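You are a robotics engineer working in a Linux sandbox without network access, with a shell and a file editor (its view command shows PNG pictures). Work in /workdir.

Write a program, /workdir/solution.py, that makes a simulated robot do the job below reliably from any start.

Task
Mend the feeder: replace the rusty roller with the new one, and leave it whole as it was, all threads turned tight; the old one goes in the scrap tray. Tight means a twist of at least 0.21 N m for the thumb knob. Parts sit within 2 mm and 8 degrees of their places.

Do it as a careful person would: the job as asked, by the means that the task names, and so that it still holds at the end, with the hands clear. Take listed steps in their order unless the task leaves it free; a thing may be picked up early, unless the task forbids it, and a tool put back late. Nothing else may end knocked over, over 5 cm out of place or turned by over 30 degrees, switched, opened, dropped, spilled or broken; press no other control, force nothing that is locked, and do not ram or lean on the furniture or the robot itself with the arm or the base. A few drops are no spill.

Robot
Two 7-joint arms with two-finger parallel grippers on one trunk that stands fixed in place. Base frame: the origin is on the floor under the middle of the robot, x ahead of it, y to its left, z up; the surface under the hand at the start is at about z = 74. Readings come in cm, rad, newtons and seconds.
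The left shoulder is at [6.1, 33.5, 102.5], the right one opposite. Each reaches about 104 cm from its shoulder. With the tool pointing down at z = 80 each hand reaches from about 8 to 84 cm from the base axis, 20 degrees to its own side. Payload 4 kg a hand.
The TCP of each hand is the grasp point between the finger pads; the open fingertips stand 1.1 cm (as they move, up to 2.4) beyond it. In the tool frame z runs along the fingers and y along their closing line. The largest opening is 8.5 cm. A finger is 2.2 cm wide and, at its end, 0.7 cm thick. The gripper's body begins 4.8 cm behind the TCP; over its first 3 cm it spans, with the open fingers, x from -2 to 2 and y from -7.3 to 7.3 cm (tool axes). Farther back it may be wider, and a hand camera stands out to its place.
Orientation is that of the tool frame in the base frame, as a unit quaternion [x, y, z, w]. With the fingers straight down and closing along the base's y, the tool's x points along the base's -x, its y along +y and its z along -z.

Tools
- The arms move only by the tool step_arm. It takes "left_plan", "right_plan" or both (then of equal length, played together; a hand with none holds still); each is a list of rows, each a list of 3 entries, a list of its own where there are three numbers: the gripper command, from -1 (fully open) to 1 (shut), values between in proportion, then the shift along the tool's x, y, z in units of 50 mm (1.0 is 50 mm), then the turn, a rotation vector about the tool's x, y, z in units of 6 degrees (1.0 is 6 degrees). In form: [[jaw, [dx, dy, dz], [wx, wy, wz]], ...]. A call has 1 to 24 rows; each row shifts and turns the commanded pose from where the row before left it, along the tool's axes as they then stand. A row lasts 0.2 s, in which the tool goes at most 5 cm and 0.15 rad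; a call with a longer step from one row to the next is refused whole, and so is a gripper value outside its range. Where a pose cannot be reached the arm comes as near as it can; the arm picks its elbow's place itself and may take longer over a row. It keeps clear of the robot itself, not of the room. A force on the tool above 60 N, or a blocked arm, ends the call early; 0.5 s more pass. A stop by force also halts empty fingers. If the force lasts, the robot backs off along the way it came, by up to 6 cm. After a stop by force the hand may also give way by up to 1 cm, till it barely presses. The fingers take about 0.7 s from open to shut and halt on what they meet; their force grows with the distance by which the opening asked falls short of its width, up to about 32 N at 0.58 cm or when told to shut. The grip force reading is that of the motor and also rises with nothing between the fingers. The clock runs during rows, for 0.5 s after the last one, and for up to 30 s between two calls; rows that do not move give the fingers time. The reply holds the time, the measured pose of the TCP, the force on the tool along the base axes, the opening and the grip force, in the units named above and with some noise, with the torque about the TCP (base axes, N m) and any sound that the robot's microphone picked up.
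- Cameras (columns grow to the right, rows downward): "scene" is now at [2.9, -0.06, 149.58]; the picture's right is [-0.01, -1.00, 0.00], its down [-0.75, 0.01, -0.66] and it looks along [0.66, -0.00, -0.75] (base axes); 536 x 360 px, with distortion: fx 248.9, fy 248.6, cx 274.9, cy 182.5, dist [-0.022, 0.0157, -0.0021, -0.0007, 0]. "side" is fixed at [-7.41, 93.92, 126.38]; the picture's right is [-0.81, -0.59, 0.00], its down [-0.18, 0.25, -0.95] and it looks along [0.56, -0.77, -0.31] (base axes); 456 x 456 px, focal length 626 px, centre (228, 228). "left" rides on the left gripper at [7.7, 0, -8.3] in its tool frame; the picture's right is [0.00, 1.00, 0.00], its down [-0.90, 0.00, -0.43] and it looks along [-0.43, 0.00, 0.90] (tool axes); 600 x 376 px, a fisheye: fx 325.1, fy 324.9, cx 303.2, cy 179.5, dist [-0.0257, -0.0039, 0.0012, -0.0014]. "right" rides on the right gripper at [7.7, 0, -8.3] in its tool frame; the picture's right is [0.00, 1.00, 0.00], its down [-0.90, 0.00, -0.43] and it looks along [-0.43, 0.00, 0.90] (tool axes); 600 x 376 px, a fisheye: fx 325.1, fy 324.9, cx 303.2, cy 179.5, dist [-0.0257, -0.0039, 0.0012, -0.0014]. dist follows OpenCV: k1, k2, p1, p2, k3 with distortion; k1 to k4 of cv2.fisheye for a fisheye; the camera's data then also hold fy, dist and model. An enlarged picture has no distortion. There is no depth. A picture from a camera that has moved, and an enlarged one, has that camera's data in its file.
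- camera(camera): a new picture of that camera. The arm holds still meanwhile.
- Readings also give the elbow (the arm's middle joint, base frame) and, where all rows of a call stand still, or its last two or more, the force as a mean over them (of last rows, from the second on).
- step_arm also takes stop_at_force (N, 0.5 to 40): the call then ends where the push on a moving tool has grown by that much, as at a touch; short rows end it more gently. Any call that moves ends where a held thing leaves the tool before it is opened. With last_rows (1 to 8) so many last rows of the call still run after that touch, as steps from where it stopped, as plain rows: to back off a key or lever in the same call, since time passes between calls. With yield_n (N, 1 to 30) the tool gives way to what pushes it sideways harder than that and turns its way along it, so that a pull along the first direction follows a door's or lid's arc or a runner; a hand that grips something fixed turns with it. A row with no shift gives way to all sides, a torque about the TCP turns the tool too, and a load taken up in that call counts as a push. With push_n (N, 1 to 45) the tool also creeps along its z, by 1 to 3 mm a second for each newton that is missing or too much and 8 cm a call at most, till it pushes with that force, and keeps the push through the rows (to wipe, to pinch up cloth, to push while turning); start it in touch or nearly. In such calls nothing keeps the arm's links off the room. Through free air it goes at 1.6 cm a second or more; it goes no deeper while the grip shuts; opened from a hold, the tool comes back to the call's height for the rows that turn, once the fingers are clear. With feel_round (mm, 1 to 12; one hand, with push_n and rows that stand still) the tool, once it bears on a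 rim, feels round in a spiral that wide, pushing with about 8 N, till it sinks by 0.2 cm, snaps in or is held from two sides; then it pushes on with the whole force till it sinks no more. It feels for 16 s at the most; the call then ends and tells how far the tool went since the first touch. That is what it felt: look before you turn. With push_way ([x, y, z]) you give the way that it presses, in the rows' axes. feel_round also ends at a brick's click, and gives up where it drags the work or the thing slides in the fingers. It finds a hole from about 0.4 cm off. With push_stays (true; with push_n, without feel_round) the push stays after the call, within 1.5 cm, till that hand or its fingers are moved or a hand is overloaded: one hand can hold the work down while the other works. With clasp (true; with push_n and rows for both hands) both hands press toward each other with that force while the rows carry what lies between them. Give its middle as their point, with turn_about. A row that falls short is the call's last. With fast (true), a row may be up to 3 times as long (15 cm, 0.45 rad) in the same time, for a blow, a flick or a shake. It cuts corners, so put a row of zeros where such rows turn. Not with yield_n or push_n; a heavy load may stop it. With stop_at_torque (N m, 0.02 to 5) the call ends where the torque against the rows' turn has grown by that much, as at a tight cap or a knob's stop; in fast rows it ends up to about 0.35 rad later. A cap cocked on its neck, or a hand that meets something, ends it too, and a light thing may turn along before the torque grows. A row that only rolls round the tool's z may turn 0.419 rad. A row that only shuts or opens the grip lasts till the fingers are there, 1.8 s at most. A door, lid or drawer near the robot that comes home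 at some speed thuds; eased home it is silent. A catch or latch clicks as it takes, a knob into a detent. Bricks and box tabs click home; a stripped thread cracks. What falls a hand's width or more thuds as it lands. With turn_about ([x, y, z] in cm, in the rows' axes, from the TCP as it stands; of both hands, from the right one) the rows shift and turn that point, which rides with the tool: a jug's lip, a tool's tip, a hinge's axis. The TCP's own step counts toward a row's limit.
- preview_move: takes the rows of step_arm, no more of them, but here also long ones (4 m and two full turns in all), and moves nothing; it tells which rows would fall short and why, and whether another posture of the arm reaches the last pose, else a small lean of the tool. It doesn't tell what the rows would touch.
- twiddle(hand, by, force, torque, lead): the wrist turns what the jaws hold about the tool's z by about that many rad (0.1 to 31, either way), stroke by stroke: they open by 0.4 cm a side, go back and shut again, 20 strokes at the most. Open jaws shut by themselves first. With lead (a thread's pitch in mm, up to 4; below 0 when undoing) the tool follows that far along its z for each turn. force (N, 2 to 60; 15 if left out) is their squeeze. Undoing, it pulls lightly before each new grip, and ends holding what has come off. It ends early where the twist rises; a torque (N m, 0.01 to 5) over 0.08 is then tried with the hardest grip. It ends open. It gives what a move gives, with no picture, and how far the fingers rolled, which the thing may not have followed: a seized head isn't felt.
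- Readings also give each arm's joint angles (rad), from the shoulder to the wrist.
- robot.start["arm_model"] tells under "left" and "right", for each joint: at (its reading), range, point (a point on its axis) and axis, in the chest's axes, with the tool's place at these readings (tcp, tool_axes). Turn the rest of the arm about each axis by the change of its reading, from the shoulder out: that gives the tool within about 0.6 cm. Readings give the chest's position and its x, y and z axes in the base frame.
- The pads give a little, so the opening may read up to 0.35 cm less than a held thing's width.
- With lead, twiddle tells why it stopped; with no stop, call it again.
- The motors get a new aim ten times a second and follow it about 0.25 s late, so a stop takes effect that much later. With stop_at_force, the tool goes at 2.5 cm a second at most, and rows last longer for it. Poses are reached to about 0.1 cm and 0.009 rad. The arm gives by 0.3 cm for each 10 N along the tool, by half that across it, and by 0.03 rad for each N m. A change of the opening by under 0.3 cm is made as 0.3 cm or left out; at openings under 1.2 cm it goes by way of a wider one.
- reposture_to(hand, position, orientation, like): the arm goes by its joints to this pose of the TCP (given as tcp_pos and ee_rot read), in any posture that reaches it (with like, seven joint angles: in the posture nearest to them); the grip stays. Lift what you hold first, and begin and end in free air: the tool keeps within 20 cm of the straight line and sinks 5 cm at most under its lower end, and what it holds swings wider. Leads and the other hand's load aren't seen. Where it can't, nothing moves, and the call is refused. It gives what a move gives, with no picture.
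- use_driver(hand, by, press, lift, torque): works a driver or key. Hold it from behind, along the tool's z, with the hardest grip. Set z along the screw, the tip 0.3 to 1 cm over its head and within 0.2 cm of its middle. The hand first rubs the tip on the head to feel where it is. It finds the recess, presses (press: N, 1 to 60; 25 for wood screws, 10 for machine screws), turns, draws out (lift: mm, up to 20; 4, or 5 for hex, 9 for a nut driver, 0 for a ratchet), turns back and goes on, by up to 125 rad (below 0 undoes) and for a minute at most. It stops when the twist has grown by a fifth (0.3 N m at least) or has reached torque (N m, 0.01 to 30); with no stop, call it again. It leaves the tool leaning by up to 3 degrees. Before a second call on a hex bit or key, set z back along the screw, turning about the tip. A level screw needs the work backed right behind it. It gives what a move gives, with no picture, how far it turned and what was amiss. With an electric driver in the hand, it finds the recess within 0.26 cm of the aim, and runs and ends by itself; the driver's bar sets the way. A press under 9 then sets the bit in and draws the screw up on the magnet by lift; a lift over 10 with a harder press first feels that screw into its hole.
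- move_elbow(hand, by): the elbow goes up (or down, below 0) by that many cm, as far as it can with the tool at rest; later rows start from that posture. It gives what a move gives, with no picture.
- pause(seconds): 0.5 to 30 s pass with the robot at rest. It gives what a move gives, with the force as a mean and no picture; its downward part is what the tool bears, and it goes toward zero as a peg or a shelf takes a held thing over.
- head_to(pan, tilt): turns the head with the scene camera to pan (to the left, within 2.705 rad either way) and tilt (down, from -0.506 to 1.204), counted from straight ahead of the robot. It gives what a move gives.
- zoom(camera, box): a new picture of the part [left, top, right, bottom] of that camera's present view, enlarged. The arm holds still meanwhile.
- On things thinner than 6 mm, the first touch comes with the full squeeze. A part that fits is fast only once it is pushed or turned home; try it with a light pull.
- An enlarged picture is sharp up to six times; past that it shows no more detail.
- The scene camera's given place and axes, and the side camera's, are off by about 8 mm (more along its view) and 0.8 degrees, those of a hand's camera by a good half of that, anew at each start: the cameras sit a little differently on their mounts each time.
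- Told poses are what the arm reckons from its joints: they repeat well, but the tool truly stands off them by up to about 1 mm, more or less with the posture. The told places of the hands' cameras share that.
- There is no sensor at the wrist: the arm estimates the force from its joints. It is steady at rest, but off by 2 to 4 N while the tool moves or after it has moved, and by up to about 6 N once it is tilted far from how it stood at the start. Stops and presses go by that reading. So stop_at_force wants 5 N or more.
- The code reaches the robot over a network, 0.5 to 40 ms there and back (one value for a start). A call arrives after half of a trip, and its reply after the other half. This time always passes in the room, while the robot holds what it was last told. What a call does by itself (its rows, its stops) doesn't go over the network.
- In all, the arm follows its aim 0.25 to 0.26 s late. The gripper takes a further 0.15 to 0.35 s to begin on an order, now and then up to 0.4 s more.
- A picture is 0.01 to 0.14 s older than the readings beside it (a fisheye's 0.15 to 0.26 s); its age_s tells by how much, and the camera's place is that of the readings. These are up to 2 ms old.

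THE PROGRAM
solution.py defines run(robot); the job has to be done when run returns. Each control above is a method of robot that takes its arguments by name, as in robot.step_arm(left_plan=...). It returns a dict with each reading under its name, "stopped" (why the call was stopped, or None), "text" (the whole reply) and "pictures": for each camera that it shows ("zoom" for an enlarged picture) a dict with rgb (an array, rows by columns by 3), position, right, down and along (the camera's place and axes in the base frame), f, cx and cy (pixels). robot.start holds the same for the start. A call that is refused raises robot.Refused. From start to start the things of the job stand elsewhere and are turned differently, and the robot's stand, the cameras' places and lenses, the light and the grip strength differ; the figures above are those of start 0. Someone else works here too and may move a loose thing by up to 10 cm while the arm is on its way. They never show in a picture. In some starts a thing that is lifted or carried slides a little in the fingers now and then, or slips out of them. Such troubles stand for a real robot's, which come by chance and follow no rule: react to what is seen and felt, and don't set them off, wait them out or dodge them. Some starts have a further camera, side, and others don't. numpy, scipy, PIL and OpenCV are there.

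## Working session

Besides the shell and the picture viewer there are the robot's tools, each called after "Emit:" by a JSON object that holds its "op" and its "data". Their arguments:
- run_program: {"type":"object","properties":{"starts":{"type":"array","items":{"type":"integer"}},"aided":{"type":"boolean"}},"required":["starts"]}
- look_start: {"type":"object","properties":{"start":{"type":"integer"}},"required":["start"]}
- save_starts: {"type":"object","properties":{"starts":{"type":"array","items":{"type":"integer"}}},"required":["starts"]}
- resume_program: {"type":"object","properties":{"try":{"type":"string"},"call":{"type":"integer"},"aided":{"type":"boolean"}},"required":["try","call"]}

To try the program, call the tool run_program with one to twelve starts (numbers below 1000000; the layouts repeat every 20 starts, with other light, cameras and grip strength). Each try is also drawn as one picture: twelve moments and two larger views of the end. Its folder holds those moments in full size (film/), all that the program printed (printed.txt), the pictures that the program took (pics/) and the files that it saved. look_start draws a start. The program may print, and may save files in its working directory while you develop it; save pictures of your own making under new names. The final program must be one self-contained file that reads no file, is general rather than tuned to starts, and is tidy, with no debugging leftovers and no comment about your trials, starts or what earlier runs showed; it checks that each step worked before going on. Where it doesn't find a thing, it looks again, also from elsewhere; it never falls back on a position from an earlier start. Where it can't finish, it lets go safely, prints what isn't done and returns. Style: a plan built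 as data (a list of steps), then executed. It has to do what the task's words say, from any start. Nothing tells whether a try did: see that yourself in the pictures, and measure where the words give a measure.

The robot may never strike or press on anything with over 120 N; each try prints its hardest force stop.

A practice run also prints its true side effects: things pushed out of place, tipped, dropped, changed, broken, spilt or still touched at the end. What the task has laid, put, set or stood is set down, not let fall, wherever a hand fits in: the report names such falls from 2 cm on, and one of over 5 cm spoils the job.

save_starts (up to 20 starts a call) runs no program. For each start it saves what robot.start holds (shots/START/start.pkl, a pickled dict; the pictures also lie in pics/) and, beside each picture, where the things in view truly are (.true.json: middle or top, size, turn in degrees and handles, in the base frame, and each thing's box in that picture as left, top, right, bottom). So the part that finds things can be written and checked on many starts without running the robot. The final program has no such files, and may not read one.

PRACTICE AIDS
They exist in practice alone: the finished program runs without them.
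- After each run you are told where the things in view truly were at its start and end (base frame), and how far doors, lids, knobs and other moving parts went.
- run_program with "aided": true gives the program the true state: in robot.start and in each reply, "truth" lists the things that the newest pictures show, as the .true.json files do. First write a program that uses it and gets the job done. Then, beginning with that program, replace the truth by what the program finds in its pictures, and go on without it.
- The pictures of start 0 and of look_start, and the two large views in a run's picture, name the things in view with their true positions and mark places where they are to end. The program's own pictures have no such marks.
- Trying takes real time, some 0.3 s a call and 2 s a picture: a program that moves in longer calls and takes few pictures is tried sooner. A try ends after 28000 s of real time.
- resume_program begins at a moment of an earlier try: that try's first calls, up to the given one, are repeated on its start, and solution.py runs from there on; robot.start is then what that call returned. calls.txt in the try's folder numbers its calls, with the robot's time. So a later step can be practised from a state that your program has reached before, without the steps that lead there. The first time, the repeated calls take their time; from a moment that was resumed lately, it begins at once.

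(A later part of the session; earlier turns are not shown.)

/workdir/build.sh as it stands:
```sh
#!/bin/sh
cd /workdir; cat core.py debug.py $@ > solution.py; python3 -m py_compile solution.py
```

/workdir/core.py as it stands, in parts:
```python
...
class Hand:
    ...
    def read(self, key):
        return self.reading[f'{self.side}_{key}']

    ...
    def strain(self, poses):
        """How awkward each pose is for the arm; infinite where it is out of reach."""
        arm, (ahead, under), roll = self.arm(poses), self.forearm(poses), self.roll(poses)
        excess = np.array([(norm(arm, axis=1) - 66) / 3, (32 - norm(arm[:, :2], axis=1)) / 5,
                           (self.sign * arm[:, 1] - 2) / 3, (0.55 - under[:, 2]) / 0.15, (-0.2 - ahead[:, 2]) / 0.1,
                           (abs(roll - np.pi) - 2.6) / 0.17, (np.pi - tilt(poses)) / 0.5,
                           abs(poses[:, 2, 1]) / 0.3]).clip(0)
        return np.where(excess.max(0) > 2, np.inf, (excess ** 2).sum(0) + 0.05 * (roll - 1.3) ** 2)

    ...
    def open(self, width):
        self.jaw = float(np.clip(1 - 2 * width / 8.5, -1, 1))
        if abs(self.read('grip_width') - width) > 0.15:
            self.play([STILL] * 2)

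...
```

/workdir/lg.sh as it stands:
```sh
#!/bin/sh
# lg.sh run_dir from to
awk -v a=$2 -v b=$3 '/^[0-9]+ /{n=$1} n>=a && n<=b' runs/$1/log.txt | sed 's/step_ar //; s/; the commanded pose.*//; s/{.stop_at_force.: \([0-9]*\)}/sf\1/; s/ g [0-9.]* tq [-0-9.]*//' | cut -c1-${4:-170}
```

```bash
cd /workdir && ./lg.sh 023_start34 96 150 210
```

```text
96 380s r 22  [ 52.36 -29.72  84.66] yaw 156.3 [ 0.3 -0.1] F [0.1, -0.3, 1.2] w 4.75 j7 -0.2 el -26  
97 zoom right
     suggest 1.9s
     REC new roller True s 0.86 [ 55.   -30.7   74.57] yaw 122.5 tilt 0.7 | true ([55.0, -30.6, 74.7], -58.0, 0, 97)
     ERR new roller [-0.01 -0.07  0.01] yaw 0.5 true [55.0, -30.6, 74.7] -58.0 tilt 0
     ERR new roller [-0.01 -0.07  0.01] yaw 0.5 true [55.0, -30.6, 74.7] -58.0 tilt 0
     best_grip 4 ('right', array([0.  , 0.  , 1.89]), array([ 0.,  0., -1.]))
98 388s r 24  [ 55.06 -30.7   81.04] yaw -57.5 [0.3 0.8] F [-0.1, -0.2, 1.1] w 4.75 j7 1.8 el -38  
99 zoom right
     fit grey 3 q 0.85 [ 55.01 -30.7   74.65] yaw 122.4 tilt 0.7
     ERR new roller [-0.01 -0.07  0.01] yaw 0.4 true [55.0, -30.6, 74.7] -58.0 tilt 0
100 391s r 12 sf8 [ 54.9  -30.65  76.51] yaw -57.5 [0.6 0.4] F [-1.9, -1.0, 1.2] w 4.75 j7 1.8 el -38  
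101 393s r 2  [ 54.91 -30.65  76.61] yaw -57.5 [0.7 0.4] F [-2.2, -0.9, 0.8] w 3.99 j7 1.8 el -38  
102 394s r 6  [ 54.87 -30.68  78.42] yaw -57.5 [0.7 0.1] F [-0.3, -1.9, 1.0] w 2.61 j7 1.8 el -38 stopped in row 5 (right hand): the held thing left the tool
#####   the new roller has slipped out of the fingers
103 395s r 2  [ 54.88 -30.69  78.42] yaw -57.6 [0.7 0.1] F [0.0, -1.6, 0.6] w 3.4 j7 1.8 el -38  
104 397s r 6  [ 54.89 -30.68  81.9 ] yaw -57.6 [0.7 0.1] F [-0.2, -1.2, 0.7] w 3.4 j7 1.8 el -38  
105 398s move_el r 0 {'by': 15} [ 54.88 -30.66  81.88] yaw -57.6 [0.7 0.1] F [1.2, -0.2, 1.1] w 3.4 j7 2.0 el -36  ['right hand out of reach, approached as far as the arm can: row 1']
106 401s r 12  [ 44.5  -34.86  96.99] yaw -89.8 [0.1 0.1] F [-1.4, 1.0, 2.6] w 3.4 j7 1.6 el -35  
107 zoom scene
     spots new roller [array([ 59.2, -48.5,  74.7])]
108 407s l 24  [ 55.61 -31.43  88.75] yaw -6.1 [-32.  -20.7] F [-1.0, 0.7, 0.0] w 8.51 j7 2.1 el 10  
109 408s l 9  [ 56.17 -34.61  88.38] yaw -10.6 [-33.7 -21.5] F [-1.0, -1.1, 1.8] w 8.51 j7 2.2 el 8  ['left hand out of reach, approached as far as the arm can: row 2 (row 2: the arm would meet the other arm; s
#####   the left arm did not get there: out of reach
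110 413s l 24  [44.54 32.57 96.84] yaw 85.5 [-1.3 -1.2] F [-1.6, -1.4, 0.5] w 8.51 j7 1.7 el 34  
111 415s l 5  [44.09 35.45 97.23] yaw 89.8 [ 0.3 -0.3] F [-0.7, -0.2, 0.7] w 8.51 j7 1.6 el 34  
112 zoom scene
     spots new roller []
     spots new roller [array([ 55. , -30.8,  74.7]), array([ 22. , -48.2,  74.7]), array([ 79. , -47.8,  74.7]), array([ 62.2, -20.8,  79.5]), array([ 63. , -10.8,  79.5]), array([60.2, -2. , 79.5])]
113 418s r 13  [ 52.55 -32.23  84.68] yaw -152.1 [0.2 0.1] F [-0.6, 0.7, 2.7] w 3.4 j7 0.6 el -31  
114 zoom right
     suggest 1.9s
115 424s r 16  [ 55.94 -33.4   84.67] yaw -72.3 [-0.3 -0. ] F [-0.5, -0.3, 0.5] w 3.4 j7 1.7 el -37  
116 zoom right
     suggest 1.8s
     REC new roller True s 0.86 [ 54.86 -30.75  74.59] yaw 121.9 tilt 0.5 | true ([54.9, -30.6, 74.7], -58.0, 0, 116)
     ERR new roller [-0.05 -0.12  0.01] yaw -0.1 true [54.9, -30.6, 74.7] -58.0 tilt 0
     ERR new roller [-0.05 -0.12  0.01] yaw -0.1 true [54.9, -30.6, 74.7] -58.0 tilt 0
     best_grip 4 ('right', array([0.  , 0.  , 1.89]), array([ 0.,  0., -1.]))
117 428s r 7  [ 54.86 -30.72  81.17] yaw -57.9 [ 0.5 -0. ] F [-1.0, 0.9, 1.1] w 3.4 j7 1.9 el -37  
118 429s r 2  [ 54.87 -30.72  81.17] yaw -57.9 [ 0.5 -0. ] F [-1.0, 0.9, 1.1] w 4.72 j7 1.9 el -37  
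119 zoom right
     fit grey 3 q 0.86 [ 54.86 -30.73  74.66] yaw 122.1 tilt 0.6
     ERR new roller [-0.06 -0.11  0.01] yaw 0.1 true [54.9, -30.6, 74.7] -58.0 tilt 0
120 432s r 12 sf8 [ 54.8  -30.69  76.54] yaw -57.9 [0.5 0.5] F [-0.8, -0.8, 1.1] w 4.72 j7 1.9 el -37  
121 434s r 2  [ 54.8  -30.68  76.54] yaw -57.9 [0.5 0.5] F [-1.4, -1.1, 0.9] w 3.99 j7 1.9 el -37  
122 436s r 6  [ 54.8  -30.76  78.81] yaw -57.9 [0.5 0.5] F [-2.6, -0.3, -1.4] w 3.99 j7 1.9 el -37  
123 437s r 6  [ 54.79 -30.74  81.01] yaw -57.9 [0.5 0.5] F [0.4, 0.4, -0.7] w 3.99 j7 1.9 el -37  
124 zoom right
     fit grey 1 q 0.80 [ 54.81 -30.84  79.11] yaw 121.7 tilt 0.5
     grip [-0.12 -0.03  1.9 ] axis [ 0.2 -0.3] yaw 0.4
     ERR new roller [ 0.01 -0.14 -0.09] yaw -0.3 true [54.8, -30.7, 79.2] -58.0 tilt 0
125 440s r 12  [ 56.34 -15.89  86.85] yaw -90.0 [0.1 0.1] F [0.1, -0.2, 1.4] w 0.0 j7 1.2 el -27 stopped in row 9 (right hand): the held thing left the tool
#####   the new roller has slipped out of the fingers
126 441s r 2  [ 56.33 -15.9   86.84] yaw -90.0 [0.1 0.2] F [-0.5, -0.5, 1.3] w 0.79 j7 1.2 el -27  
127 443s r 6  [ 56.32 -15.91  90.36] yaw -90.0 [0.2 0.1] F [-1.8, -0.9, 0.1] w 0.79 j7 1.2 el -28  
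128 446s r 13  [ 44.54 -34.78  96.98] yaw -90.0 [0.1 0.2] F [-0.9, -0.1, 0.9] w 0.79 j7 1.6 el -35  
129 zoom scene
     spots new roller [array([ 58.5, -21.2,  79.5]), array([ 62.8, -23.5,  74.7]), array([ 61.8, -48. ,  74.7]), array([ 53.5, -20.5,  79.5])]
130 450s r 18  [ 55.74 -20.63  89.54] yaw 166.3 [-0.3 -0.4] F [-1.0, 0.3, 0.1] w 0.79 j7 -0.4 el -24  
131 zoom right
     suggest 1.7s
132 455s r 16  [ 58.59 -18.46  89.49] yaw 86.0 [0.1 0.1] F [-1.7, -0.5, 0.7] w 0.79 j7 -1.6 el -18  
133 zoom right
     suggest 1.8s
     REC new roller True s 0.71 [ 56.47 -20.8   81.45] yaw 81.3 tilt 9.4 | true ([56.5, -20.7, 81.5], -99.0, 10, 133)
     ERR new roller [-0.03 -0.1  -0.05] yaw 0.3 true [56.5, -20.7, 81.5] -99.0 tilt 10
     ERR new roller [-0.03 -0.1  -0.05] yaw 0.3 true [56.5, -20.7, 81.5] -99.0 tilt 10
     best_grip 4 ('right', array([0.  , 0.  , 1.89]), array([ 0.,  0., -1.]))
134 463s r 24  [ 57.42 -19.61  88.38] yaw -100.0 [-2.6  5.9] F [-1.0, -0.7, 0.1] w 0.79 j7 1.0 el -29  
135 466s r 14  [ 56.92 -20.2   87.85] yaw -24.2 [-4.   8.6] F [-0.5, -0.1, 1.7] w 0.79 j7 2.2 el -33  
136 468s r 2  [ 56.92 -20.2   87.85] yaw -24.2 [-4.   8.6] F [-0.4, -0.1, 1.7] w 4.69 j7 2.2 el -33  
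137 zoom right
     fit grey 3 q 0.83 [ 56.54 -20.81  81.49] yaw 81.2 tilt 10.0
     ERR new roller [ 0.04 -0.11 -0.01] yaw 0.2 true [56.5, -20.7, 81.5] -99.0 tilt 10
138 471s r 12 sf8 [ 56.87 -20.66  83.33] yaw -24.1 [-3.4  9.5] F [0.4, -1.1, 1.7] w 4.69 j7 2.2 el -34  
139 473s r 2  [ 56.87 -20.64  83.32] yaw -24.1 [-3.4  9.5] F [0.3, -0.1, 1.8] w 3.96 j7 2.2 el -34  
140 475s r 6  [ 56.89 -20.67  85.7 ] yaw -24.2 [-3.4  9.4] F [1.6, 0.5, -0.6] w 3.96 j7 2.2 el -34  
141 476s r 6  [ 56.82 -20.71  87.85] yaw -24.1 [-3.4  9.5] F [-1.4, -1.0, -0.9] w 3.96 j7 2.2 el -34  
142 zoom right
     fit grey 1 q 0.79 [ 56.48 -20.87  86.01] yaw 80.5 tilt 10.4
     grip [ 0.01 -0.06  1.88] axis [-0.4  0. ] yaw 75.8
     ERR new roller [-0.02 -0.07 -0.09] yaw 0.5 true [56.5, -20.8, 86.1] -100.0 tilt 10
143 480s r 17  [ 56.35 -16.02  86.45] yaw -104.4 [-0.2  0. ] F [-2.2, -0.6, 0.8] w 3.93 j7 0.9 el -27  
144 zoom right
     fit grey 1 q 0.77 [ 56.34 -16.12  84.25] yaw -1.9 tilt 0.2
     grip [-0.09  0.01  2.2 ] axis [-0.4 -0.1] yaw 77.5
     ERR new roller [-0.06 -0.12 -0.05] yaw 0.1 true [56.4, -16.0, 84.3] 178.0 tilt 0
145 482s r 3  [ 56.23 -15.99  84.96] yaw -102.9 [-0.2  0. ] F [0.3, -0.9, -0.3] w 3.93 j7 0.9 el -27  
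146 482s r 2  [ 56.35 -15.97  84.8 ] yaw -102.9 [-0.7  0.5] F [-2.1, 1.0, 0.0] w 3.93 j7 0.9 el -27  
147 483s r 2  [ 56.29 -15.95  84.74] yaw -102.9 [-0.2  0. ] F [-2.3, -0.6, -0.1] w 3.93 j7 0.9 el -27  
148 488s r 23 sf8 [ 56.29 -15.98  82.24] yaw -102.3 [-0.4  0.4] F [-3.0, -2.3, 4.7] w 3.93 j7 0.9 el -27  
149 490s r 2  [ 56.29 -15.98  82.24] yaw -102.3 [-0.5  0.5] F [-1.7, -1.5, 1.2] w 4.72 j7 0.9 el -27  
150 492s r 8  [ 56.29 -15.97  86.5 ] yaw -102.3 [-0.5  0.5] F [-0.7, 0.4, 1.4] w 4.72 j7 0.9 el -27  
```

View /workdir/runs/023_start34/film.png

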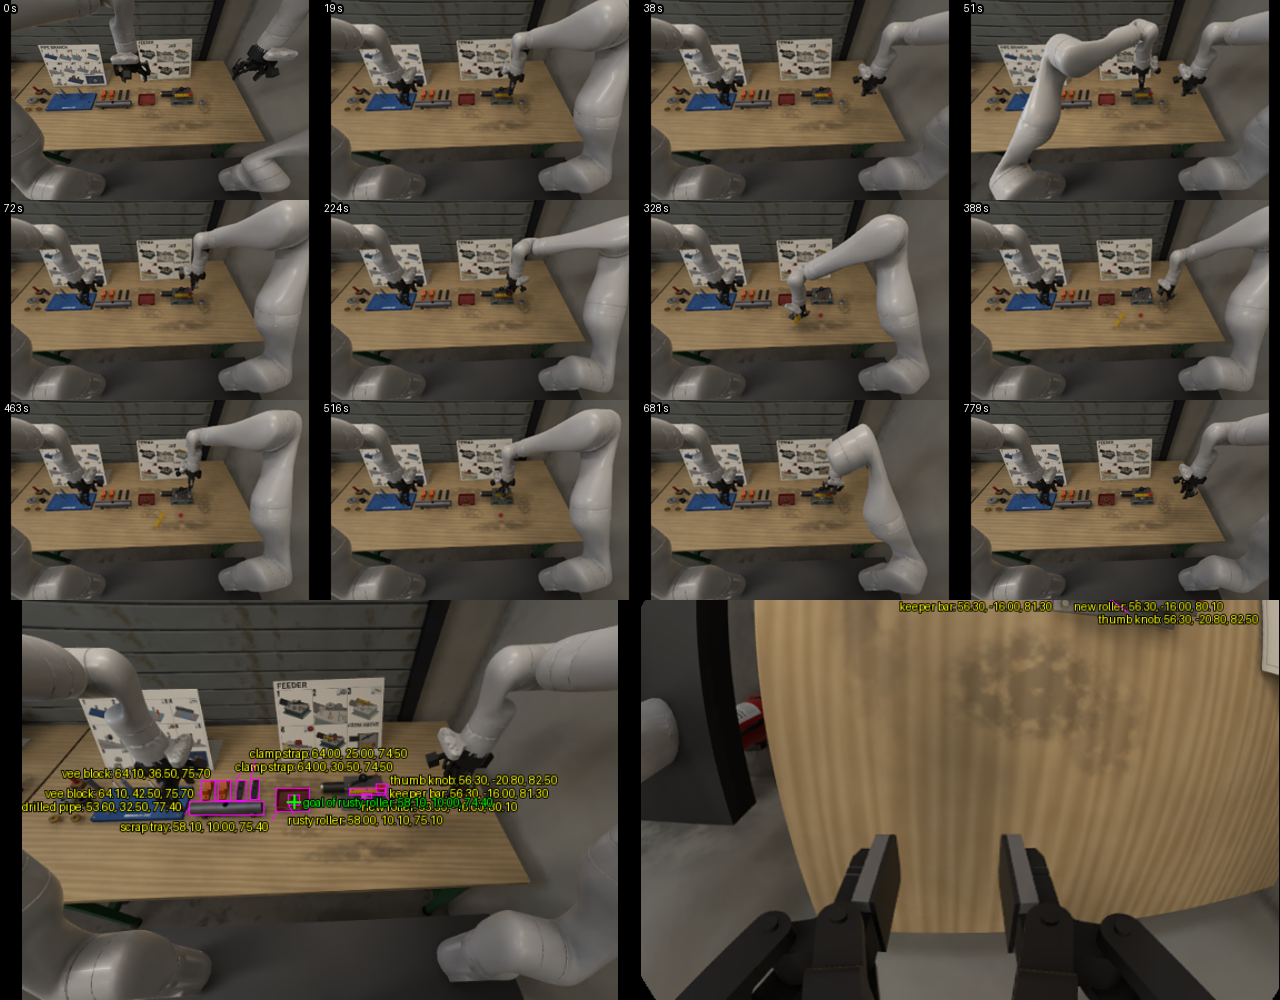

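```bash
cd /workdir && python3 - <<'E'
s=open('core.py').read()
old="""                           abs(poses[:, 2, 1]) / 0.3]).clip(0)"""
new="""                           abs(poses[:, 2, 1]) / 0.3, (-self.sign * poses[:, 1, 3] - 25) / 2]).clip(0)"""
assert old in s
s=s.replace(old,new)
open('core.py','w').write(s)
E
./build.sh drops.py && echo ok
```

```text
ok
```

Emit:
{"op": "run_program", "data": {"starts": [52,53,54,55,56,57,58,59,60,61,62,63], "aided": true}}

```text
start 52: the program ran to its end; ended at 1284 s after 397 calls; force stops 0; side effects: none; picture: runs/024_start52/film.png
truly, at the start (base frame, cm): new roller middle [48.1, -22.6, 74.7], turned -118.0 degrees; keeper bar middle [51.3, -1.0, 81.3], turned -90.0 degrees; thumb knob middle [51.3, -5.8, 82.5], turned -90.0 degrees; rusty roller middle [51.3, -1.0, 80.1], turned -90.0 degrees; scrap tray top [53.1, 25.0, 74.4], turned -90.0 degrees; scrap tray middle [53.1, 25.0, 75.4], turned -90.0 degrees; leaflet middle [74.0, 6.4, 87.3], turned -91.0 degrees; clamp strap middle [59.0, 40.0, 74.5], turned -90.0 degrees; drilled pipe middle [48.6, 47.5, 77.4], turned -90.0 degrees
truly, at the end (base frame, cm): new roller middle [51.3, -1.0, 80.1], turned -90.0 degrees; keeper bar middle [51.3, -0.9, 81.3], turned -90.0 degrees; thumb knob middle [51.3, -5.8, 82.5], turned -169.0 degrees; rusty roller middle [53.2, 25.0, 75.1], turned -60.0 degrees; scrap tray top [53.1, 25.0, 74.4], turned -90.0 degrees; drilled pipe middle [48.6, 47.5, 77.4], turned -90.0 degrees; scrap tray middle [53.1, 25.0, 75.4], turned -90.0 degrees; clamp strap middle [59.0, 40.0, 74.5], turned -90.0 degrees; clamp strap middle [59.0, 45.5, 74.5], turned -90.0 degrees; vee block middle [59.1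, 51.5, 75.7], turned -90.0 degrees; vee block middle [59.1, 57.5, 75.7], turned -90.0 degrees; leaflet middle [74.0, 6.4, 87.3], turned -91.0 degrees
 397  1284s The feeder is mended.
 397  1284s elbow min -42.0 real 1261 s

start 53: the program ran to its end; ended at 1154 s after 357 calls; force stops 0; side effects: none; picture: runs/024_start53/film.png
truly, at the start (base frame, cm): new roller middle [43.3, -20.4, 74.7], turned -73.0 degrees; keeper bar middle [56.3, -6.0, 81.3], turned -90.0 degrees; thumb knob middle [56.3, -10.8, 82.5], turned -90.0 degrees; rusty roller middle [56.3, -6.0, 80.1], turned -90.0 degrees; scrap tray top [58.1, 20.0, 74.4], turned -90.0 degrees; scrap tray middle [58.1, 20.0, 75.4], turned -90.0 degrees; drilled pipe middle [53.6, 42.5, 77.4], turned -90.0 degrees
truly, at the end (base frame, cm): new roller middle [56.3, -6.0, 80.1], turned 0.0 degrees; keeper bar middle [56.3, -5.9, 81.3], turned -90.0 degrees; thumb knob middle [56.3, -10.8, 82.5], turned -67.0 degrees; rusty roller middle [58.2, 20.1, 75.1], turned 120.0 degrees; scrap tray top [58.1, 20.0, 74.4], turned -90.0 degrees; drilled pipe middle [53.6, 42.5, 77.4], turned -90.0 degrees; clamp strap middle [64.0, 35.0, 74.5], turned -90.0 degrees; clamp strap middle [64.0, 40.5, 74.5], turned -90.0 degrees; scrap tray middle [58.1, 20.0, 75.4], turned -90.0 degrees; vee block middle [64.1, 46.5, 75.7], turned -90.0 degrees; vee block middle [64.1, 52.5, 75.7], turned -90.0 degrees
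 357  1154s The feeder is mended.
 357  1154s elbow min -39.71 real 1180 s

start 54: the program ran to its end; ended at 5015 s after 1550 calls; force stops 1, the hardest at 60 N; side effects: none; picture: runs/024_start54/film.png
truly, at the start (base frame, cm): new roller middle [55.0, -30.6, 74.7], turned -58.0 degrees; keeper bar middle [56.3, -16.0, 81.3], turned -90.0 degrees; thumb knob middle [56.3, -20.8, 82.5], turned -90.0 degrees; rusty roller middle [56.3, -16.0, 80.1], turned -90.0 degrees; scrap tray top [58.1, 10.0, 74.4], turned -90.0 degrees; scrap tray middle [58.1, 10.0, 75.4], turned -90.0 degrees; drilled pipe middle [53.6, 32.5, 77.4], turned -90.0 degrees; clamp strap middle [64.0, 25.0, 74.5], turned -90.0 degrees
truly, at the end (base frame, cm): new roller middle [56.3, -16.0, 80.1], turned 91.0 degrees; keeper bar middle [56.3, -16.0, 81.3], turned -90.0 degrees; thumb knob middle [56.3, -20.8, 82.5], turned -150.0 degrees; rusty roller middle [58.0, 10.1, 75.1], turned -59.0 degrees; scrap tray top [58.1, 10.0, 74.4], turned -90.0 degrees; drilled pipe middle [53.6, 32.5, 77.4], turned -90.0 degrees; vee block middle [64.1, 36.5, 75.7], turned -90.0 degrees; clamp strap middle [64.0, 30.5, 74.5], turned -90.0 degrees; vee block middle [64.1, 42.5, 75.7], turned -90.0 degrees; clamp strap middle [64.0, 25.0, 74.5], turned -90.0 degrees; scrap tray middle [58.1, 10.0, 75.4], turned -90.0 degrees
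1550  5015s The feeder is mended.
1550  5015s elbow min -41.71 real 4322 s

start 55: the program ran to its end; ended at 1123 s after 339 calls; force stops 0; side effects: none; picture: runs/024_start55/film.png
truly, at the start (base frame, cm): new roller middle [39.0, -6.4, 74.7], turned 109.0 degrees; keeper bar middle [51.3, -11.0, 81.3], turned -90.0 degrees; thumb knob middle [51.3, -15.8, 82.5], turned -90.0 degrees; rusty roller middle [51.3, -11.0, 80.1], turned -90.0 degrees; scrap tray top [53.1, 15.0, 74.4], turned -90.0 degrees; scrap tray middle [53.1, 15.0, 75.4], turned -90.0 degrees; clamp strap middle [59.0, 30.0, 74.5], turned -90.0 degrees; drilled pipe middle [48.6, 37.5, 77.4], turned -90.0 degrees; clamp strap middle [59.0, 35.5, 74.5], turned -90.0 degrees; leaflet middle [75.3, -15.0, 87.3], turned -75.0 degrees; vee block middle [59.1, 41.5, 75.7], turned -90.0 degrees; vee block middle [59.1, 47.5, 75.7], turned -90.0 degrees
truly, at the end (base frame, cm): new roller middle [51.3, -11.0, 80.1], turned 90.0 degrees; keeper bar middle [51.3, -11.0, 81.3], turned -90.0 degrees; thumb knob middle [51.3, -15.8, 82.5], turned -85.0 degrees; rusty roller middle [53.0, 14.9, 75.1], turned -30.0 degrees; scrap tray top [53.1, 15.0, 74.4], turned -90.0 degrees; drilled pipe middle [48.6, 37.5, 77.4], turned -90.0 degrees; clamp strap middle [59.0, 35.5, 74.5], turned -90.0 degrees; vee block middle [59.1, 41.5, 75.7], turned -90.0 degrees; clamp strap middle [59.0, 30.0, 74.5], turned -90.0 degrees; vee block middle [59.1, 47.5, 75.7], turned -90.0 degrees; scrap tray middle [53.1, 15.0, 75.4], turned -90.0 degrees; leaflet middle [75.3, -15.0, 87.3], turned -75.0 degrees
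 339  1123s The feeder is mended.
 339  1123s elbow min -41.4 real 1131 s

start 56: the program ran to its end; ended at 8897 s after 3096 calls; force stops 1, the hardest at 63 N; side effects: wd knob on the floor; picture: runs/024_start56/film.png
truly, at the start (base frame, cm): new roller middle [60.4, -8.4, 74.7], turned -15.0 degrees; keeper bar middle [66.3, -11.0, 81.3], turned -90.0 degrees; thumb knob middle [66.3, -15.8, 82.5], turned -90.0 degrees; rusty roller middle [66.3, -11.0, 80.1], turned -90.0 degrees; scrap tray top [68.1, 15.0, 74.4], turned -90.0 degrees; scrap tray middle [68.1, 15.0, 75.4], turned -90.0 degrees; drilled pipe middle [63.6, 37.5, 77.4], turned -90.0 degrees
truly, at the end (base frame, cm): new roller middle [66.3, -11.0, 80.1], turned -90.0 degrees; keeper bar middle [66.3, -11.0, 81.3], turned -90.0 degrees; thumb knob middle [106.8, -16.9, 1.5], turned -149.0 degrees; rusty roller middle [67.7, 14.7, 75.1], turned -135.0 degrees; scrap tray top [68.1, 15.0, 74.4], turned -90.0 degrees; drilled pipe middle [63.6, 37.5, 77.4], turned -90.0 degrees; clamp strap middle [74.0, 35.5, 74.5], turned -90.0 degrees; vee block middle [74.1, 41.5, 75.7], turned -90.0 degrees; clamp strap middle [74.0, 30.0, 74.5], turned -90.0 degrees; scrap tray middle [68.1, 15.0, 75.4], turned -90.0 degrees; vee block middle [74.1, 47.5, 75.7], turned -90.0 degrees
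3096  8897s Not done: put the knob back and turn it tight; take the hands away
3096  8897s elbow min -46.91 real 6479 s

start 57: the program ran to its end; ended at 1256 s after 383 calls; force stops 0; side effects: none; picture: runs/024_start57/film.png
truly, at the start (base frame, cm): new roller middle [71.5, -14.2, 74.7], turned -101.0 degrees; keeper bar middle [61.3, -1.0, 81.3], turned -90.0 degrees; thumb knob middle [61.3, -5.8, 82.5], turned -90.0 degrees; rusty roller middle [61.3, -1.0, 80.1], turned -90.0 degrees; scrap tray top [63.1, 25.0, 74.4], turned -90.0 degrees; scrap tray middle [63.1, 25.0, 75.4], turned -90.0 degrees
truly, at the end (base frame, cm): new roller middle [61.3, -1.0, 80.1], turned -92.0 degrees; keeper bar middle [61.3, -0.9, 81.3], turned -90.0 degrees; thumb knob middle [61.3, -5.8, 82.5], turned 120.0 degrees; rusty roller middle [63.1, 25.0, 75.1], turned -120.0 degrees; scrap tray top [63.1, 25.0, 74.4], turned -90.0 degrees; drilled pipe middle [58.6, 47.5, 77.4], turned -90.0 degrees; scrap tray middle [63.1, 25.0, 75.4], turned -90.0 degrees; clamp strap middle [69.0, 40.0, 74.5], turned -90.0 degrees; clamp strap middle [69.0, 45.5, 74.5], turned -90.0 degrees; vee block middle [69.1, 51.5, 75.7], turned -90.0 degrees; vee block middle [69.1, 57.5, 75.7], turned -90.0 degrees
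 383  1256s The feeder is mended.
 383  1256s elbow min -40.61 real 1324 s

start 58: the program ran to its end; ended at 1156 s after 350 calls; force stops 0; side effects: wd worn was dropped, not set down; picture: runs/024_start58/film.png
truly, at the start (base frame, cm): new roller middle [77.4, -9.3, 74.7], turned 59.0 degrees; keeper bar middle [61.3, -1.0, 81.3], turned -90.0 degrees; thumb knob middle [61.3, -5.8, 82.5], turned -90.0 degrees; rusty roller middle [61.3, -1.0, 80.1], turned -90.0 degrees; scrap tray top [63.1, 25.0, 74.4], turned -90.0 degrees; scrap tray middle [63.1, 25.0, 75.4], turned -90.0 degrees; drilled pipe middle [58.6, 47.5, 77.4], turned -90.0 degrees
truly, at the end (base frame, cm): new roller middle [61.3, -1.0, 80.1], turned 89.0 degrees; keeper bar middle [61.3, -1.0, 81.3], turned -90.0 degrees; thumb knob middle [61.3, -5.8, 82.5], turned -150.0 degrees; rusty roller middle [61.9, 22.6, 76.4], turned -97.0 degrees; scrap tray top [63.1, 25.0, 74.4], turned -90.0 degrees; drilled pipe middle [58.6, 47.5, 77.4], turned -90.0 degrees; scrap tray middle [63.1, 25.0, 75.4], turned -90.0 degrees; clamp strap middle [69.0, 40.0, 74.5], turned -90.0 degrees; clamp strap middle [69.0, 45.5, 74.5], turned -90.0 degrees; vee block middle [69.1, 51.5, 75.7], turned -90.0 degrees; vee block middle [69.1, 57.5, 75.7], turned -90.0 degrees
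 350  1156s The feeder is mended.
 350  1156s elbow min -42.6 real 1195 s

start 59: the program ran to its end; ended at 2318 s after 825 calls; force stops 0; side effects: wd knob on the floor; picture: runs/024_start59/film.png
truly, at the start (base frame, cm): new roller middle [75.2, -19.7, 74.7], turned 57.0 degrees; keeper bar middle [61.3, -1.0, 81.3], turned -90.0 degrees; thumb knob middle [61.3, -5.8, 82.5], turned -90.0 degrees; rusty roller middle [61.3, -1.0, 80.1], turned -90.0 degrees; scrap tray top [63.1, 25.0, 74.4], turned -90.0 degrees; scrap tray middle [63.1, 25.0, 75.4], turned -90.0 degrees; drilled pipe middle [58.6, 47.5, 77.4], turned -90.0 degrees; clamp strap middle [69.0, 40.0, 74.5], turned -90.0 degrees; clamp strap middle [69.0, 45.5, 74.5], turned -90.0 degrees
truly, at the end (base frame, cm): 
 825  2318s Not done: put the knob back and turn it tight; take the hands away
 825  2318s elbow min -39.9 real 2011 s

start 60: the program ran to its end; ended at 1366 s after 442 calls; force stops 0; side effects: none; picture: runs/024_start60/film.png
truly, at the start (base frame, cm): new roller middle [77.4, -18.8, 74.7], turned 84.0 degrees; keeper bar middle [61.3, -1.0, 81.3], turned -90.0 degrees; thumb knob middle [61.3, -5.8, 82.5], turned -90.0 degrees; rusty roller middle [61.3, -1.0, 80.1], turned -90.0 degrees; scrap tray top [63.1, 25.0, 74.4], turned -90.0 degrees; scrap tray middle [63.1, 25.0, 75.4], turned -90.0 degrees; drilled pipe middle [58.6, 47.5, 77.4], turned -90.0 degrees; clamp strap middle [69.0, 40.0, 74.5], turned -90.0 degrees; clamp strap middle [69.0, 45.5, 74.5], turned -90.0 degrees; vee block middle [69.1, 51.5, 75.7], turned -90.0 degrees
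truly, at the end (base frame, cm): new roller middle [61.3, -1.0, 80.1], turned 180.0 degrees; keeper bar middle [61.3, -1.0, 81.3], turned -90.0 degrees; thumb knob middle [61.3, -5.8, 82.5], turned 7.0 degrees; rusty roller middle [63.1, 24.9, 75.1], turned -120.0 degrees; scrap tray top [63.1, 25.0, 74.4], turned -90.0 degrees; drilled pipe middle [58.6, 47.5, 77.4], turned -90.0 degrees; scrap tray middle [63.1, 25.0, 75.4], turned -90.0 degrees; clamp strap middle [69.0, 40.0, 74.5], turned -90.0 degrees; clamp strap middle [69.0, 45.5, 74.5], turned -90.0 degrees; vee block middle [69.1, 51.5, 75.7], turned -90.0 degrees; vee block middle [69.1, 57.5, 75.7], turned -90.0 degrees
 442  1366s The feeder is mended.
 442  1366s elbow min -43.31 real 1302 s

start 61: the program ran to its end; ended at 5903 s after 2064 calls; force stops 0; side effects: wd knob on the floor; picture: runs/024_start61/film.png
truly, at the start (base frame, cm): new roller middle [66.5, -28.0, 74.7], turned -153.0 degrees; keeper bar middle [56.3, -11.0, 81.3], turned -90.0 degrees; thumb knob middle [56.3, -15.8, 82.5], turned -90.0 degrees; rusty roller middle [56.3, -11.0, 80.1], turned -90.0 degrees; scrap tray top [58.1, 15.0, 74.4], turned -90.0 degrees; scrap tray middle [58.1, 15.0, 75.4], turned -90.0 degrees; leaflet middle [79.8, -0.4, 87.3], turned -85.0 degrees; clamp strap middle [64.0, 30.0, 74.5], turned -90.0 degrees; drilled pipe middle [53.6, 37.5, 77.4], turned -90.0 degrees; clamp strap middle [64.0, 35.5, 74.5], turned -90.0 degrees; vee block middle [64.1, 41.5, 75.7], turned -90.0 degrees
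truly, at the end (base frame, cm): new roller middle [56.3, -11.0, 80.1], turned 180.0 degrees; keeper bar middle [56.3, -10.9, 81.3], turned -90.0 degrees; thumb knob middle [12.2, 43.1, 0.8], turned 75.0 degrees; rusty roller middle [58.4, 15.5, 75.1], turned -150.0 degrees; scrap tray top [58.1, 15.4, 74.4], turned -91.0 degrees; drilled pipe middle [53.6, 37.5, 77.4], turned -90.0 degrees; clamp strap middle [64.0, 35.5, 74.5], turned -90.0 degrees; vee block middle [64.1, 41.5, 75.7], turned -90.0 degrees; clamp strap middle [64.0, 30.0, 74.5], turned -90.0 degrees; vee block middle [64.1, 47.5, 75.7], turned -90.0 degrees; scrap tray middle [58.1, 15.4, 75.4], turned -91.0 degrees
2064  5903s Not done: put the knob back and turn it tight; take the hands away
2064  5903s elbow min -41.51 real 4655 s

start 62: the program ran to its end; ended at 498 s after 129 calls; force stops 0; side effects: none; picture: runs/024_start62/film.png
truly, at the start (base frame, cm): new roller middle [37.8, -29.2, 74.7], turned 97.0 degrees; keeper bar middle [56.3, -11.0, 81.3], turned -90.0 degrees; thumb knob middle [56.3, -15.8, 82.5], turned -90.0 degrees; rusty roller middle [56.3, -11.0, 80.1], turned -90.0 degrees; scrap tray top [58.1, 15.0, 74.4], turned -90.0 degrees; scrap tray middle [58.1, 15.0, 75.4], turned -90.0 degrees; drilled pipe middle [53.6, 37.5, 77.4], turned -90.0 degrees; clamp strap middle [64.0, 30.0, 74.5], turned -90.0 degrees
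truly, at the end (base frame, cm): new roller middle [37.8, -29.2, 74.7], turned 97.0 degrees; keeper bar middle [56.3, -11.0, 81.3], turned -90.0 degrees; thumb knob middle [35.2, -23.5, 75.5], turned 106.0 degrees; rusty roller middle [56.3, -11.0, 80.1], turned -90.0 degrees; scrap tray top [58.1, 15.0, 74.4], turned -90.0 degrees; drilled pipe middle [53.6, 37.5, 77.4], turned -90.0 degrees; clamp strap middle [64.0, 35.5, 74.5], turned -90.0 degrees; vee block middle [64.1, 41.5, 75.7], turned -90.0 degrees; clamp strap middle [64.0, 30.0, 74.5], turned -90.0 degrees; vee block middle [64.1, 47.5, 75.7], turned -90.0 degrees; scrap tray middle [58.1, 15.0, 75.4], turned -90.0 degrees
 129   498s Not done: put the knob aside; put the bar aside; see how the shaft is turned; put the rusty roller in the scrap tray; put the new roller on the shaft; put the bar back; put the knob back and turn it tight; take the hands away
 129   498s elbow min -40.0 real 541 s

start 63: the program ran to its end; ended at 5698 s after 2021 calls; force stops 0; side effects: wd knob on the floor; picture: runs/024_start63/film.png
truly, at the start (base frame, cm): new roller middle [46.7, -29.8, 74.7], turned -7.0 degrees; keeper bar middle [56.3, -16.0, 81.3], turned -90.0 degrees; thumb knob middle [56.3, -20.8, 82.5], turned -90.0 degrees; rusty roller middle [56.3, -16.0, 80.1], turned -90.0 degrees; scrap tray top [58.1, 10.0, 74.4], turned -90.0 degrees; scrap tray middle [58.1, 10.0, 75.4], turned -90.0 degrees; drilled pipe middle [53.6, 32.5, 77.4], turned -90.0 degrees; clamp strap middle [64.0, 25.0, 74.5], turned -90.0 degrees; clamp strap middle [64.0, 30.5, 74.5], turned -90.0 degrees
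truly, at the end (base frame, cm): new roller middle [56.3, -16.0, 80.1], turned 2.0 degrees; keeper bar middle [56.3, -15.9, 81.3], turned -90.0 degrees; thumb knob middle [-13.1, -64.9, 1.5], turned -24.0 degrees; rusty roller middle [53.8, 12.4, 75.1], turned -154.0 degrees; scrap tray top [53.9, 12.4, 74.4], turned -95.0 degrees; drilled pipe middle [53.6, 32.5, 77.4], turned -90.0 degrees; vee block middle [64.1, 36.5, 75.7], turned -90.0 degrees; clamp strap middle [64.0, 30.5, 74.5], turned -90.0 degrees; vee block middle [64.1, 42.5, 75.7], turned -90.0 degrees; clamp strap middle [64.0, 25.0, 74.5], turned -90.0 degrees; scrap tray middle [53.9, 12.4, 75.4], turned -95.0 degrees
2021  5698s Not done: put the knob back and turn it tight; take the hands away
2021  5698s elbow min -46.4 real 4528 s
```

```bash
cd /workdir && for s in 52 53 55 57 58 60 62; do echo "== $s"; awk '/^[0-9]+ /{n=$1} /^#####   |^##### twist|^##### FORCED|^REFUSED/{print "  " n ":" substr($0,6)}' runs/024_start$s/log.txt | grep -v "slipped out" | cut -c1-100 | head -40; done
```

```text
== 52
  64: FORCED DROP bar wild [42.59  9.52 87.26]
  80: FORCED DROP bar wild [38.09  7.17 85.04]
  115: FORCED DROP rusty roller wild [50.93 -0.18 90.35]
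  130:   DRAG rusty roller
  130:   the rusty roller could not be gripped as it lay
  148: FORCED DROP rusty roller  [53.24 13.99 86.9 ]
  187: FORCED DROP new roller  [ 47.94 -22.61  81.07]
  208: FORCED DROP new roller wild [ 50.32 -12.16  91.68]
  241: FORCED DROP bar  [39.85 11.76 82.92]
  260: FORCED DROP bar wild [38.04 14.   84.94]
  286:   the knob is not where it was
  301: FORCED DROP knob wild [37.03 -3.88 85.09]
  319: FORCED DROP knob  [33.92 -4.43 81.43]
  394: twist 0.44
== 53
  47: FORCED DROP knob  [48.   -8.3  84.11]
  97: FORCED DROP bar  [41.53  7.01 81.42]
  108:   the bar is not where it was
  121: FORCED DROP bar wild [47.65 12.39 85.08]
  159: FORCED DROP rusty roller wild [56.63 -1.76 90.17]
  179: FORCED DROP rusty roller wild [45.57  3.02 84.78]
  223: FORCED DROP new roller  [54.6  -7.94 88.26]
  243: FORCED DROP new roller wild [53.4  -8.11 91.66]
  278: FORCED DROP bar wild [55.83 -6.59 91.56]
  294: FORCED DROP bar wild [64.32  0.62 90.36]
  354: twist 0.59
== 55
  63: FORCED DROP bar wild [ 51.19 -12.05  91.65]
  77:   DRAG bar
  77:   the bar could not be gripped as it lay
  98: FORCED DROP bar wild [ 55.15 -26.11  91.8 ]
  134: FORCED DROP rusty roller  [52.77 14.92 81.62]
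  151: FORCED DROP rusty roller  [53.19 15.15 81.37]
  189:   the fingers have missed the new roller
  224: FORCED DROP bar  [ 47.78 -30.38  86.25]
  243: FORCED DROP bar wild [ 49.8  -33.06  89.91]
  280: FORCED DROP knob  [47.08 -5.95 86.29]
  336: twist 0.47
== 57
  46: FORCED DROP knob  [48.94 -0.35 81.29]
  59:   the fingers have missed the knob
  99: FORCED DROP knob  [48.73  0.14 81.62]
  118: FORCED DROP knob wild [47.49 -1.12 85.2 ]
  193: FORCED DROP bar  [56.81 -5.54 86.84]
  212: FORCED DROP bar wild [ 47.89 -14.34  85.09]
  290: FORCED DROP bar  [ 47.55 -14.66  81.14]
  308: FORCED DROP bar wild [61.48 -0.75 90.23]
  324: FORCED DROP knob wild [48.99  0.57 84.79]
  380: twist 0.46
== 58
  45: FORCED DROP knob wild [61.42 -5.81 92.08]
  64: FORCED DROP bar  [ 49.03 -16.46  81.15]
  84: FORCED DROP bar  [ 49.04 -16.45  79.85]
  99:   the fingers have missed the bar
  137: FORCED DROP rusty roller wild [63.03 21.42 90.34]
  176: FORCED DROP bar wild [ 48.59 -17.13  84.72]
  193: FORCED DROP bar  [59.54 -2.83 87.53]
  228: FORCED DROP knob  [54.99 -3.89 85.35]
  246: FORCED DROP knob  [57.27 -4.39 86.89]
  347: twist 0.49
== 60
  50: FORCED DROP knob wild [56.61 -4.24 90.46]
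  63:   the fingers have missed the knob
  79:   DRAG knob
  79:   the knob could not be gripped as it lay
  96: FORCED DROP knob wild [48.66 -3.91 84.88]
  117: FORCED DROP knob wild [48.98 -2.3  84.06]
  172: FORCED DROP bar wild [43.84 10.25 84.81]
  189: FORCED DROP bar  [43.2  12.52 81.29]
  246: FORCED DROP new roller  [ 77.02 -18.77  81.33]
  266: FORCED DROP new roller wild [ 72.2  -13.12  91.83]
  300: FORCED DROP bar  [50.33  6.23 84.95]
  335: FORCED DROP knob  [61.25 -5.69 88.09]
  353: FORCED DROP knob  [48.29 -2.8  81.44]
  439: twist 0.49
== 62
  49: FORCED DROP knob  [ 49.96 -13.66  85.69]
  61:   the knob is not where it was
  77: FORCED DROP knob  [ 42.54 -12.73  81.48]
  96: FORCED DROP knob wild [ 39.73 -14.35  85.29]
  106:   the left arm did not get there: out of reach
  108:   the left arm did not get there: out of reach
  109:   the left arm did not get there: out of reach
  110:   the left arm did not get there: out of reach
  111:   the left arm did not get there: out of reach
  112:   the left arm did not get there: out of reach
  113:   the left arm did not get there: out of reach
  114:   the left arm did not get there: out of reach
  115:   the left arm did not get there: out of reach
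  116:   the left arm did not get there: out of reach
  117:   the left arm did not get there: out of reach
  118:   the left arm did not get there: out of reach
  119:   the left arm did not get there: out of reach
  120:   the left arm did not get there: out of reach
  121:   the left arm did not get there: out of reach
  122:   the left arm did not get there: out of reach
  123:   the left arm did not get there: out of reach
  124:   the left arm did not get there: out of reach
  125:   the left arm did not get there: out of reach
  126:   the left arm did not get there: out of reach
  127:   the left arm did not get there: out of reach
```

```bash
cd /workdir && for s in 54 56 59 61 63; do echo "== $s"; awk '/^[0-9]+ /{n=$1} /^#####|^REFUSED/{print "  " n ":" substr($0,6)}' runs/024_start$s/log.txt | grep -v "slipped out" | cut -c1-100 | uniq -c -f1 | head -60; done
```

```text
== 54
      1   : find the feeder
      1   28: find the scrap tray
      1   33: unscrew the knob
      1   46: put the knob aside
      1   55: put the bar aside
      1   71: see how the shaft is turned
      1   73: put the rusty roller in the scrap tray
      1   82: FORCED DROP rusty roller wild [ 55.49 -16.39  90.09]
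      1   97: FORCED DROP rusty roller  [ 60.16 -13.86  86.52]
      1   125: put the new roller on the shaft
      1   156: FORCED DROP new roller wild [ 55.93 -15.32  90.15]
      4   395:   the new roller was not found
      1   1159:   the new roller is not where it was
      1   1279:   the right arm did not get there: stopped in row 24 (right hand): the force on the tool pas
      1   1337:   the new roller is not where it was
      1   1426: FORCED DROP new roller wild [ 56.04 -19.83  91.85]
      1   1450: put the bar back
      1   1458: FORCED DROP bar wild [41.95  1.36 84.76]
      1   1477: FORCED DROP bar  [ 55.38 -14.55  87.6 ]
      1   1501: put the knob back and turn it tight
      1   1547: twist 0.65
      1   1549: take the hands away
      1   1550: The feeder is mended.
      1   1550: elbow min -41.71 real 4322 s
== 56
      1   : find the feeder
      1   29: find the scrap tray
      1   34: unscrew the knob
      1   46: put the knob aside
      1   48: FORCED DROP knob wild [ 60.04 -12.81  90.44]
      1   67: FORCED DROP knob wild [51.49 -8.69 85.2 ]
      1   94: put the bar aside
      1   104: FORCED DROP bar wild [58.75 -3.53 88.71]
      1   115:   the bar is not where it was
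      1   130: FORCED DROP bar wild [56.08  6.83 84.25]
      1   140: see how the shaft is turned
      1   142: put the rusty roller in the scrap tray
      1   151: FORCED DROP rusty roller  [66.81 -1.55 86.77]
      1   170: FORCED DROP rusty roller wild [ 60.04 -15.92  88.91]
      1   180: put the new roller on the shaft
      1   203: put the bar back
      1   220: put the knob back and turn it tight
      1   230: FORCED DROP knob wild [ 65.72 -16.26  93.14]
      6   352:   the knob was not found
      1   1078:   the left arm did not get there: stopped in row 7 (left hand): the force on the tool passed
      8   1187:   the knob was not found
      1   2063:   DRAG knob
      1   2063:   the knob could not be gripped as it lay
      2   2193:   the knob was not found
      1   2439:   DRAG knob
      1   2439:   the knob could not be gripped as it lay
      1   2600:   the knob was not found
      1   2721:   DRAG knob
      1   2721:   the knob could not be gripped as it lay
      1   2872:   the knob was not found
      1   2976:   DRAG knob
      1   2976:   the knob could not be gripped as it lay
      1   3095:   the knob was not found
      1   3096: Not done: put the knob back and turn it tight; take the hands away
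      1   3096: elbow min -46.91 real 6479 s
== 59
      1   : find the feeder
      1   28: find the scrap tray
      1   33: unscrew the knob
      1   45: put the knob aside
      1   53: put the bar aside
      1   63: FORCED DROP bar wild [ 47.23 -15.55  84.69]
      1   80: FORCED DROP bar  [ 48.43 -15.46  81.26]
      1   106: see how the shaft is turned
      1   108: put the rusty roller in the scrap tray
      1   126: put the new roller on the shaft
      1   171: FORCED DROP new roller wild [ 71.97 -15.59  84.76]
      1   189: FORCED DROP new roller  [67.76 -4.58 87.28]
      1   215: put the bar back
      1   224: FORCED DROP bar  [61.29 -0.76 87.99]
      1   242: FORCED DROP bar wild [ 47.02 -16.42  86.19]
      1   284: put the knob back and turn it tight
      1   287:   the knob is not where it was
      1   301: FORCED DROP knob  [61.25 -5.58 89.35]
      2   431:   the knob was not found
      1   644:   DRAG knob
      1   644:   the knob could not be gripped as it lay
      1   794:   the knob was not found
     20   804:   the right arm did not get there: out of reach
      1   825: Not done: put the knob back and turn it tight; take the hands away
      1   825: elbow min -39.9 real 2011 s
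== 61
      1   : find the feeder
      1   29: find the scrap tray
      1   34: unscrew the knob
      1   47: put the knob aside
      1   50: FORCED DROP knob wild [ 51.16 -11.52  90.21]
      1   69: FORCED DROP knob wild [46.57 -7.98 85.11]
      1   86:   DRAG knob
      1   86:   the knob could not be gripped as it lay
      1   109: put the bar aside
      1   118: FORCED DROP bar  [52.81 -6.72 86.43]
      1   137: FORCED DROP bar  [40.33  8.   81.38]
      1   162: see how the shaft is turned
      1   164: put the rusty roller in the scrap tray
      1   173: FORCED DROP rusty roller  [57.64  9.51 86.65]
      1   198: put the new roller on the shaft
      1   221: put the bar back
      1   231: FORCED DROP bar wild [ 56.06 -10.55  91.69]
      1   244:   DRAG bar
      1   244:   the bar could not be gripped as it lay
      1   262: FORCED DROP bar  [ 56.32 -14.94  88.01]
      1   276:   DRAG bar
      1   276:   the bar could not be gripped as it lay
      1   300: put the knob back and turn it tight
      1   307: FORCED DROP knob  [45.01 -5.8  81.12]
      1   329: FORCED DROP knob wild [ 56.75 -16.31  93.19]
      4   442:   the knob was not found
      1   857:   the knob is not where it was
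      2   975:   the knob was not found
      5   1176:   the knob is not where it was
      1   1439:   the knob was not found
      1   1459:   DRAG knob
      1   1459:   the knob could not be gripped as it lay
      1   1500:   DRAG knob
      1   1500:   the knob could not be gripped as it lay
      4   1540:   the knob is not where it was
      1   1779:   the knob was not found
      1   1819:   the knob is not where it was
      2   1940:   the knob was not found
      1   2064: Not done: put the knob back and turn it tight; take the hands away
      1   2064: elbow min -41.51 real 4655 s
== 63
      1   : find the feeder
      1   29: find the scrap tray
      1   34: unscrew the knob
      1   47: put the knob aside
      1   49: FORCED DROP knob  [ 53.03 -18.96  87.84]
      1   65: FORCED DROP knob  [ 43.05 -17.37  81.38]
      1   83: FORCED DROP knob  [ 42.39 -15.78  81.5 ]
      1   128: put the bar aside
      1   138: FORCED DROP bar wild [ 55.51 -15.95  91.71]
      1   151:   DRAG bar
      1   151:   the bar could not be gripped as it lay
      1   176: see how the shaft is turned
      1   178: put the rusty roller in the scrap tray
      1   188: FORCED DROP rusty roller wild [57.41 -4.2  90.32]
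      1   207: FORCED DROP rusty roller  [57.33  7.67 83.02]
      1   221:   DRAG rusty roller
      1   221:   the rusty roller could not be gripped as it lay
      1   246: put the new roller on the shaft
      1   277: put the bar back
      1   287: FORCED DROP bar wild [43.84 -2.26 85.66]
      1   303: FORCED DROP bar  [42.32  0.56 81.22]
      1   328: put the knob back and turn it tight
      1   337: FORCED DROP knob  [ 56.26 -20.95  89.5 ]
      1   351:   DRAG knob
      1   351:   the knob could not be gripped as it lay
      1   392:   the knob is not where it was
      1   420:   DRAG knob
      1   420:   the knob could not be gripped as it lay
      1   504:   the knob is not where it was
      1   532:   DRAG knob
      1   532:   the knob could not be gripped as it lay
      2   637:   the knob was not found
      1   767:   the knob is not where it was
      1   927:   the knob was not found
      2   938:   the knob is not where it was
      1   1072:   the knob was not found
      1   1082:   the knob is not where it was
      1   1229:   the knob was not found
      1   1239:   the knob is not where it was
      1   1358:   the knob was not found
      2   1384:   the knob is not where it was
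      1   1433:   DRAG knob
      1   1433:   the knob could not be gripped as it lay
      5   1531:   the knob was not found
      1   2021: Not done: put the knob back and turn it tight; take the hands away
      1   2021: elbow min -46.4 real 4528 s
```

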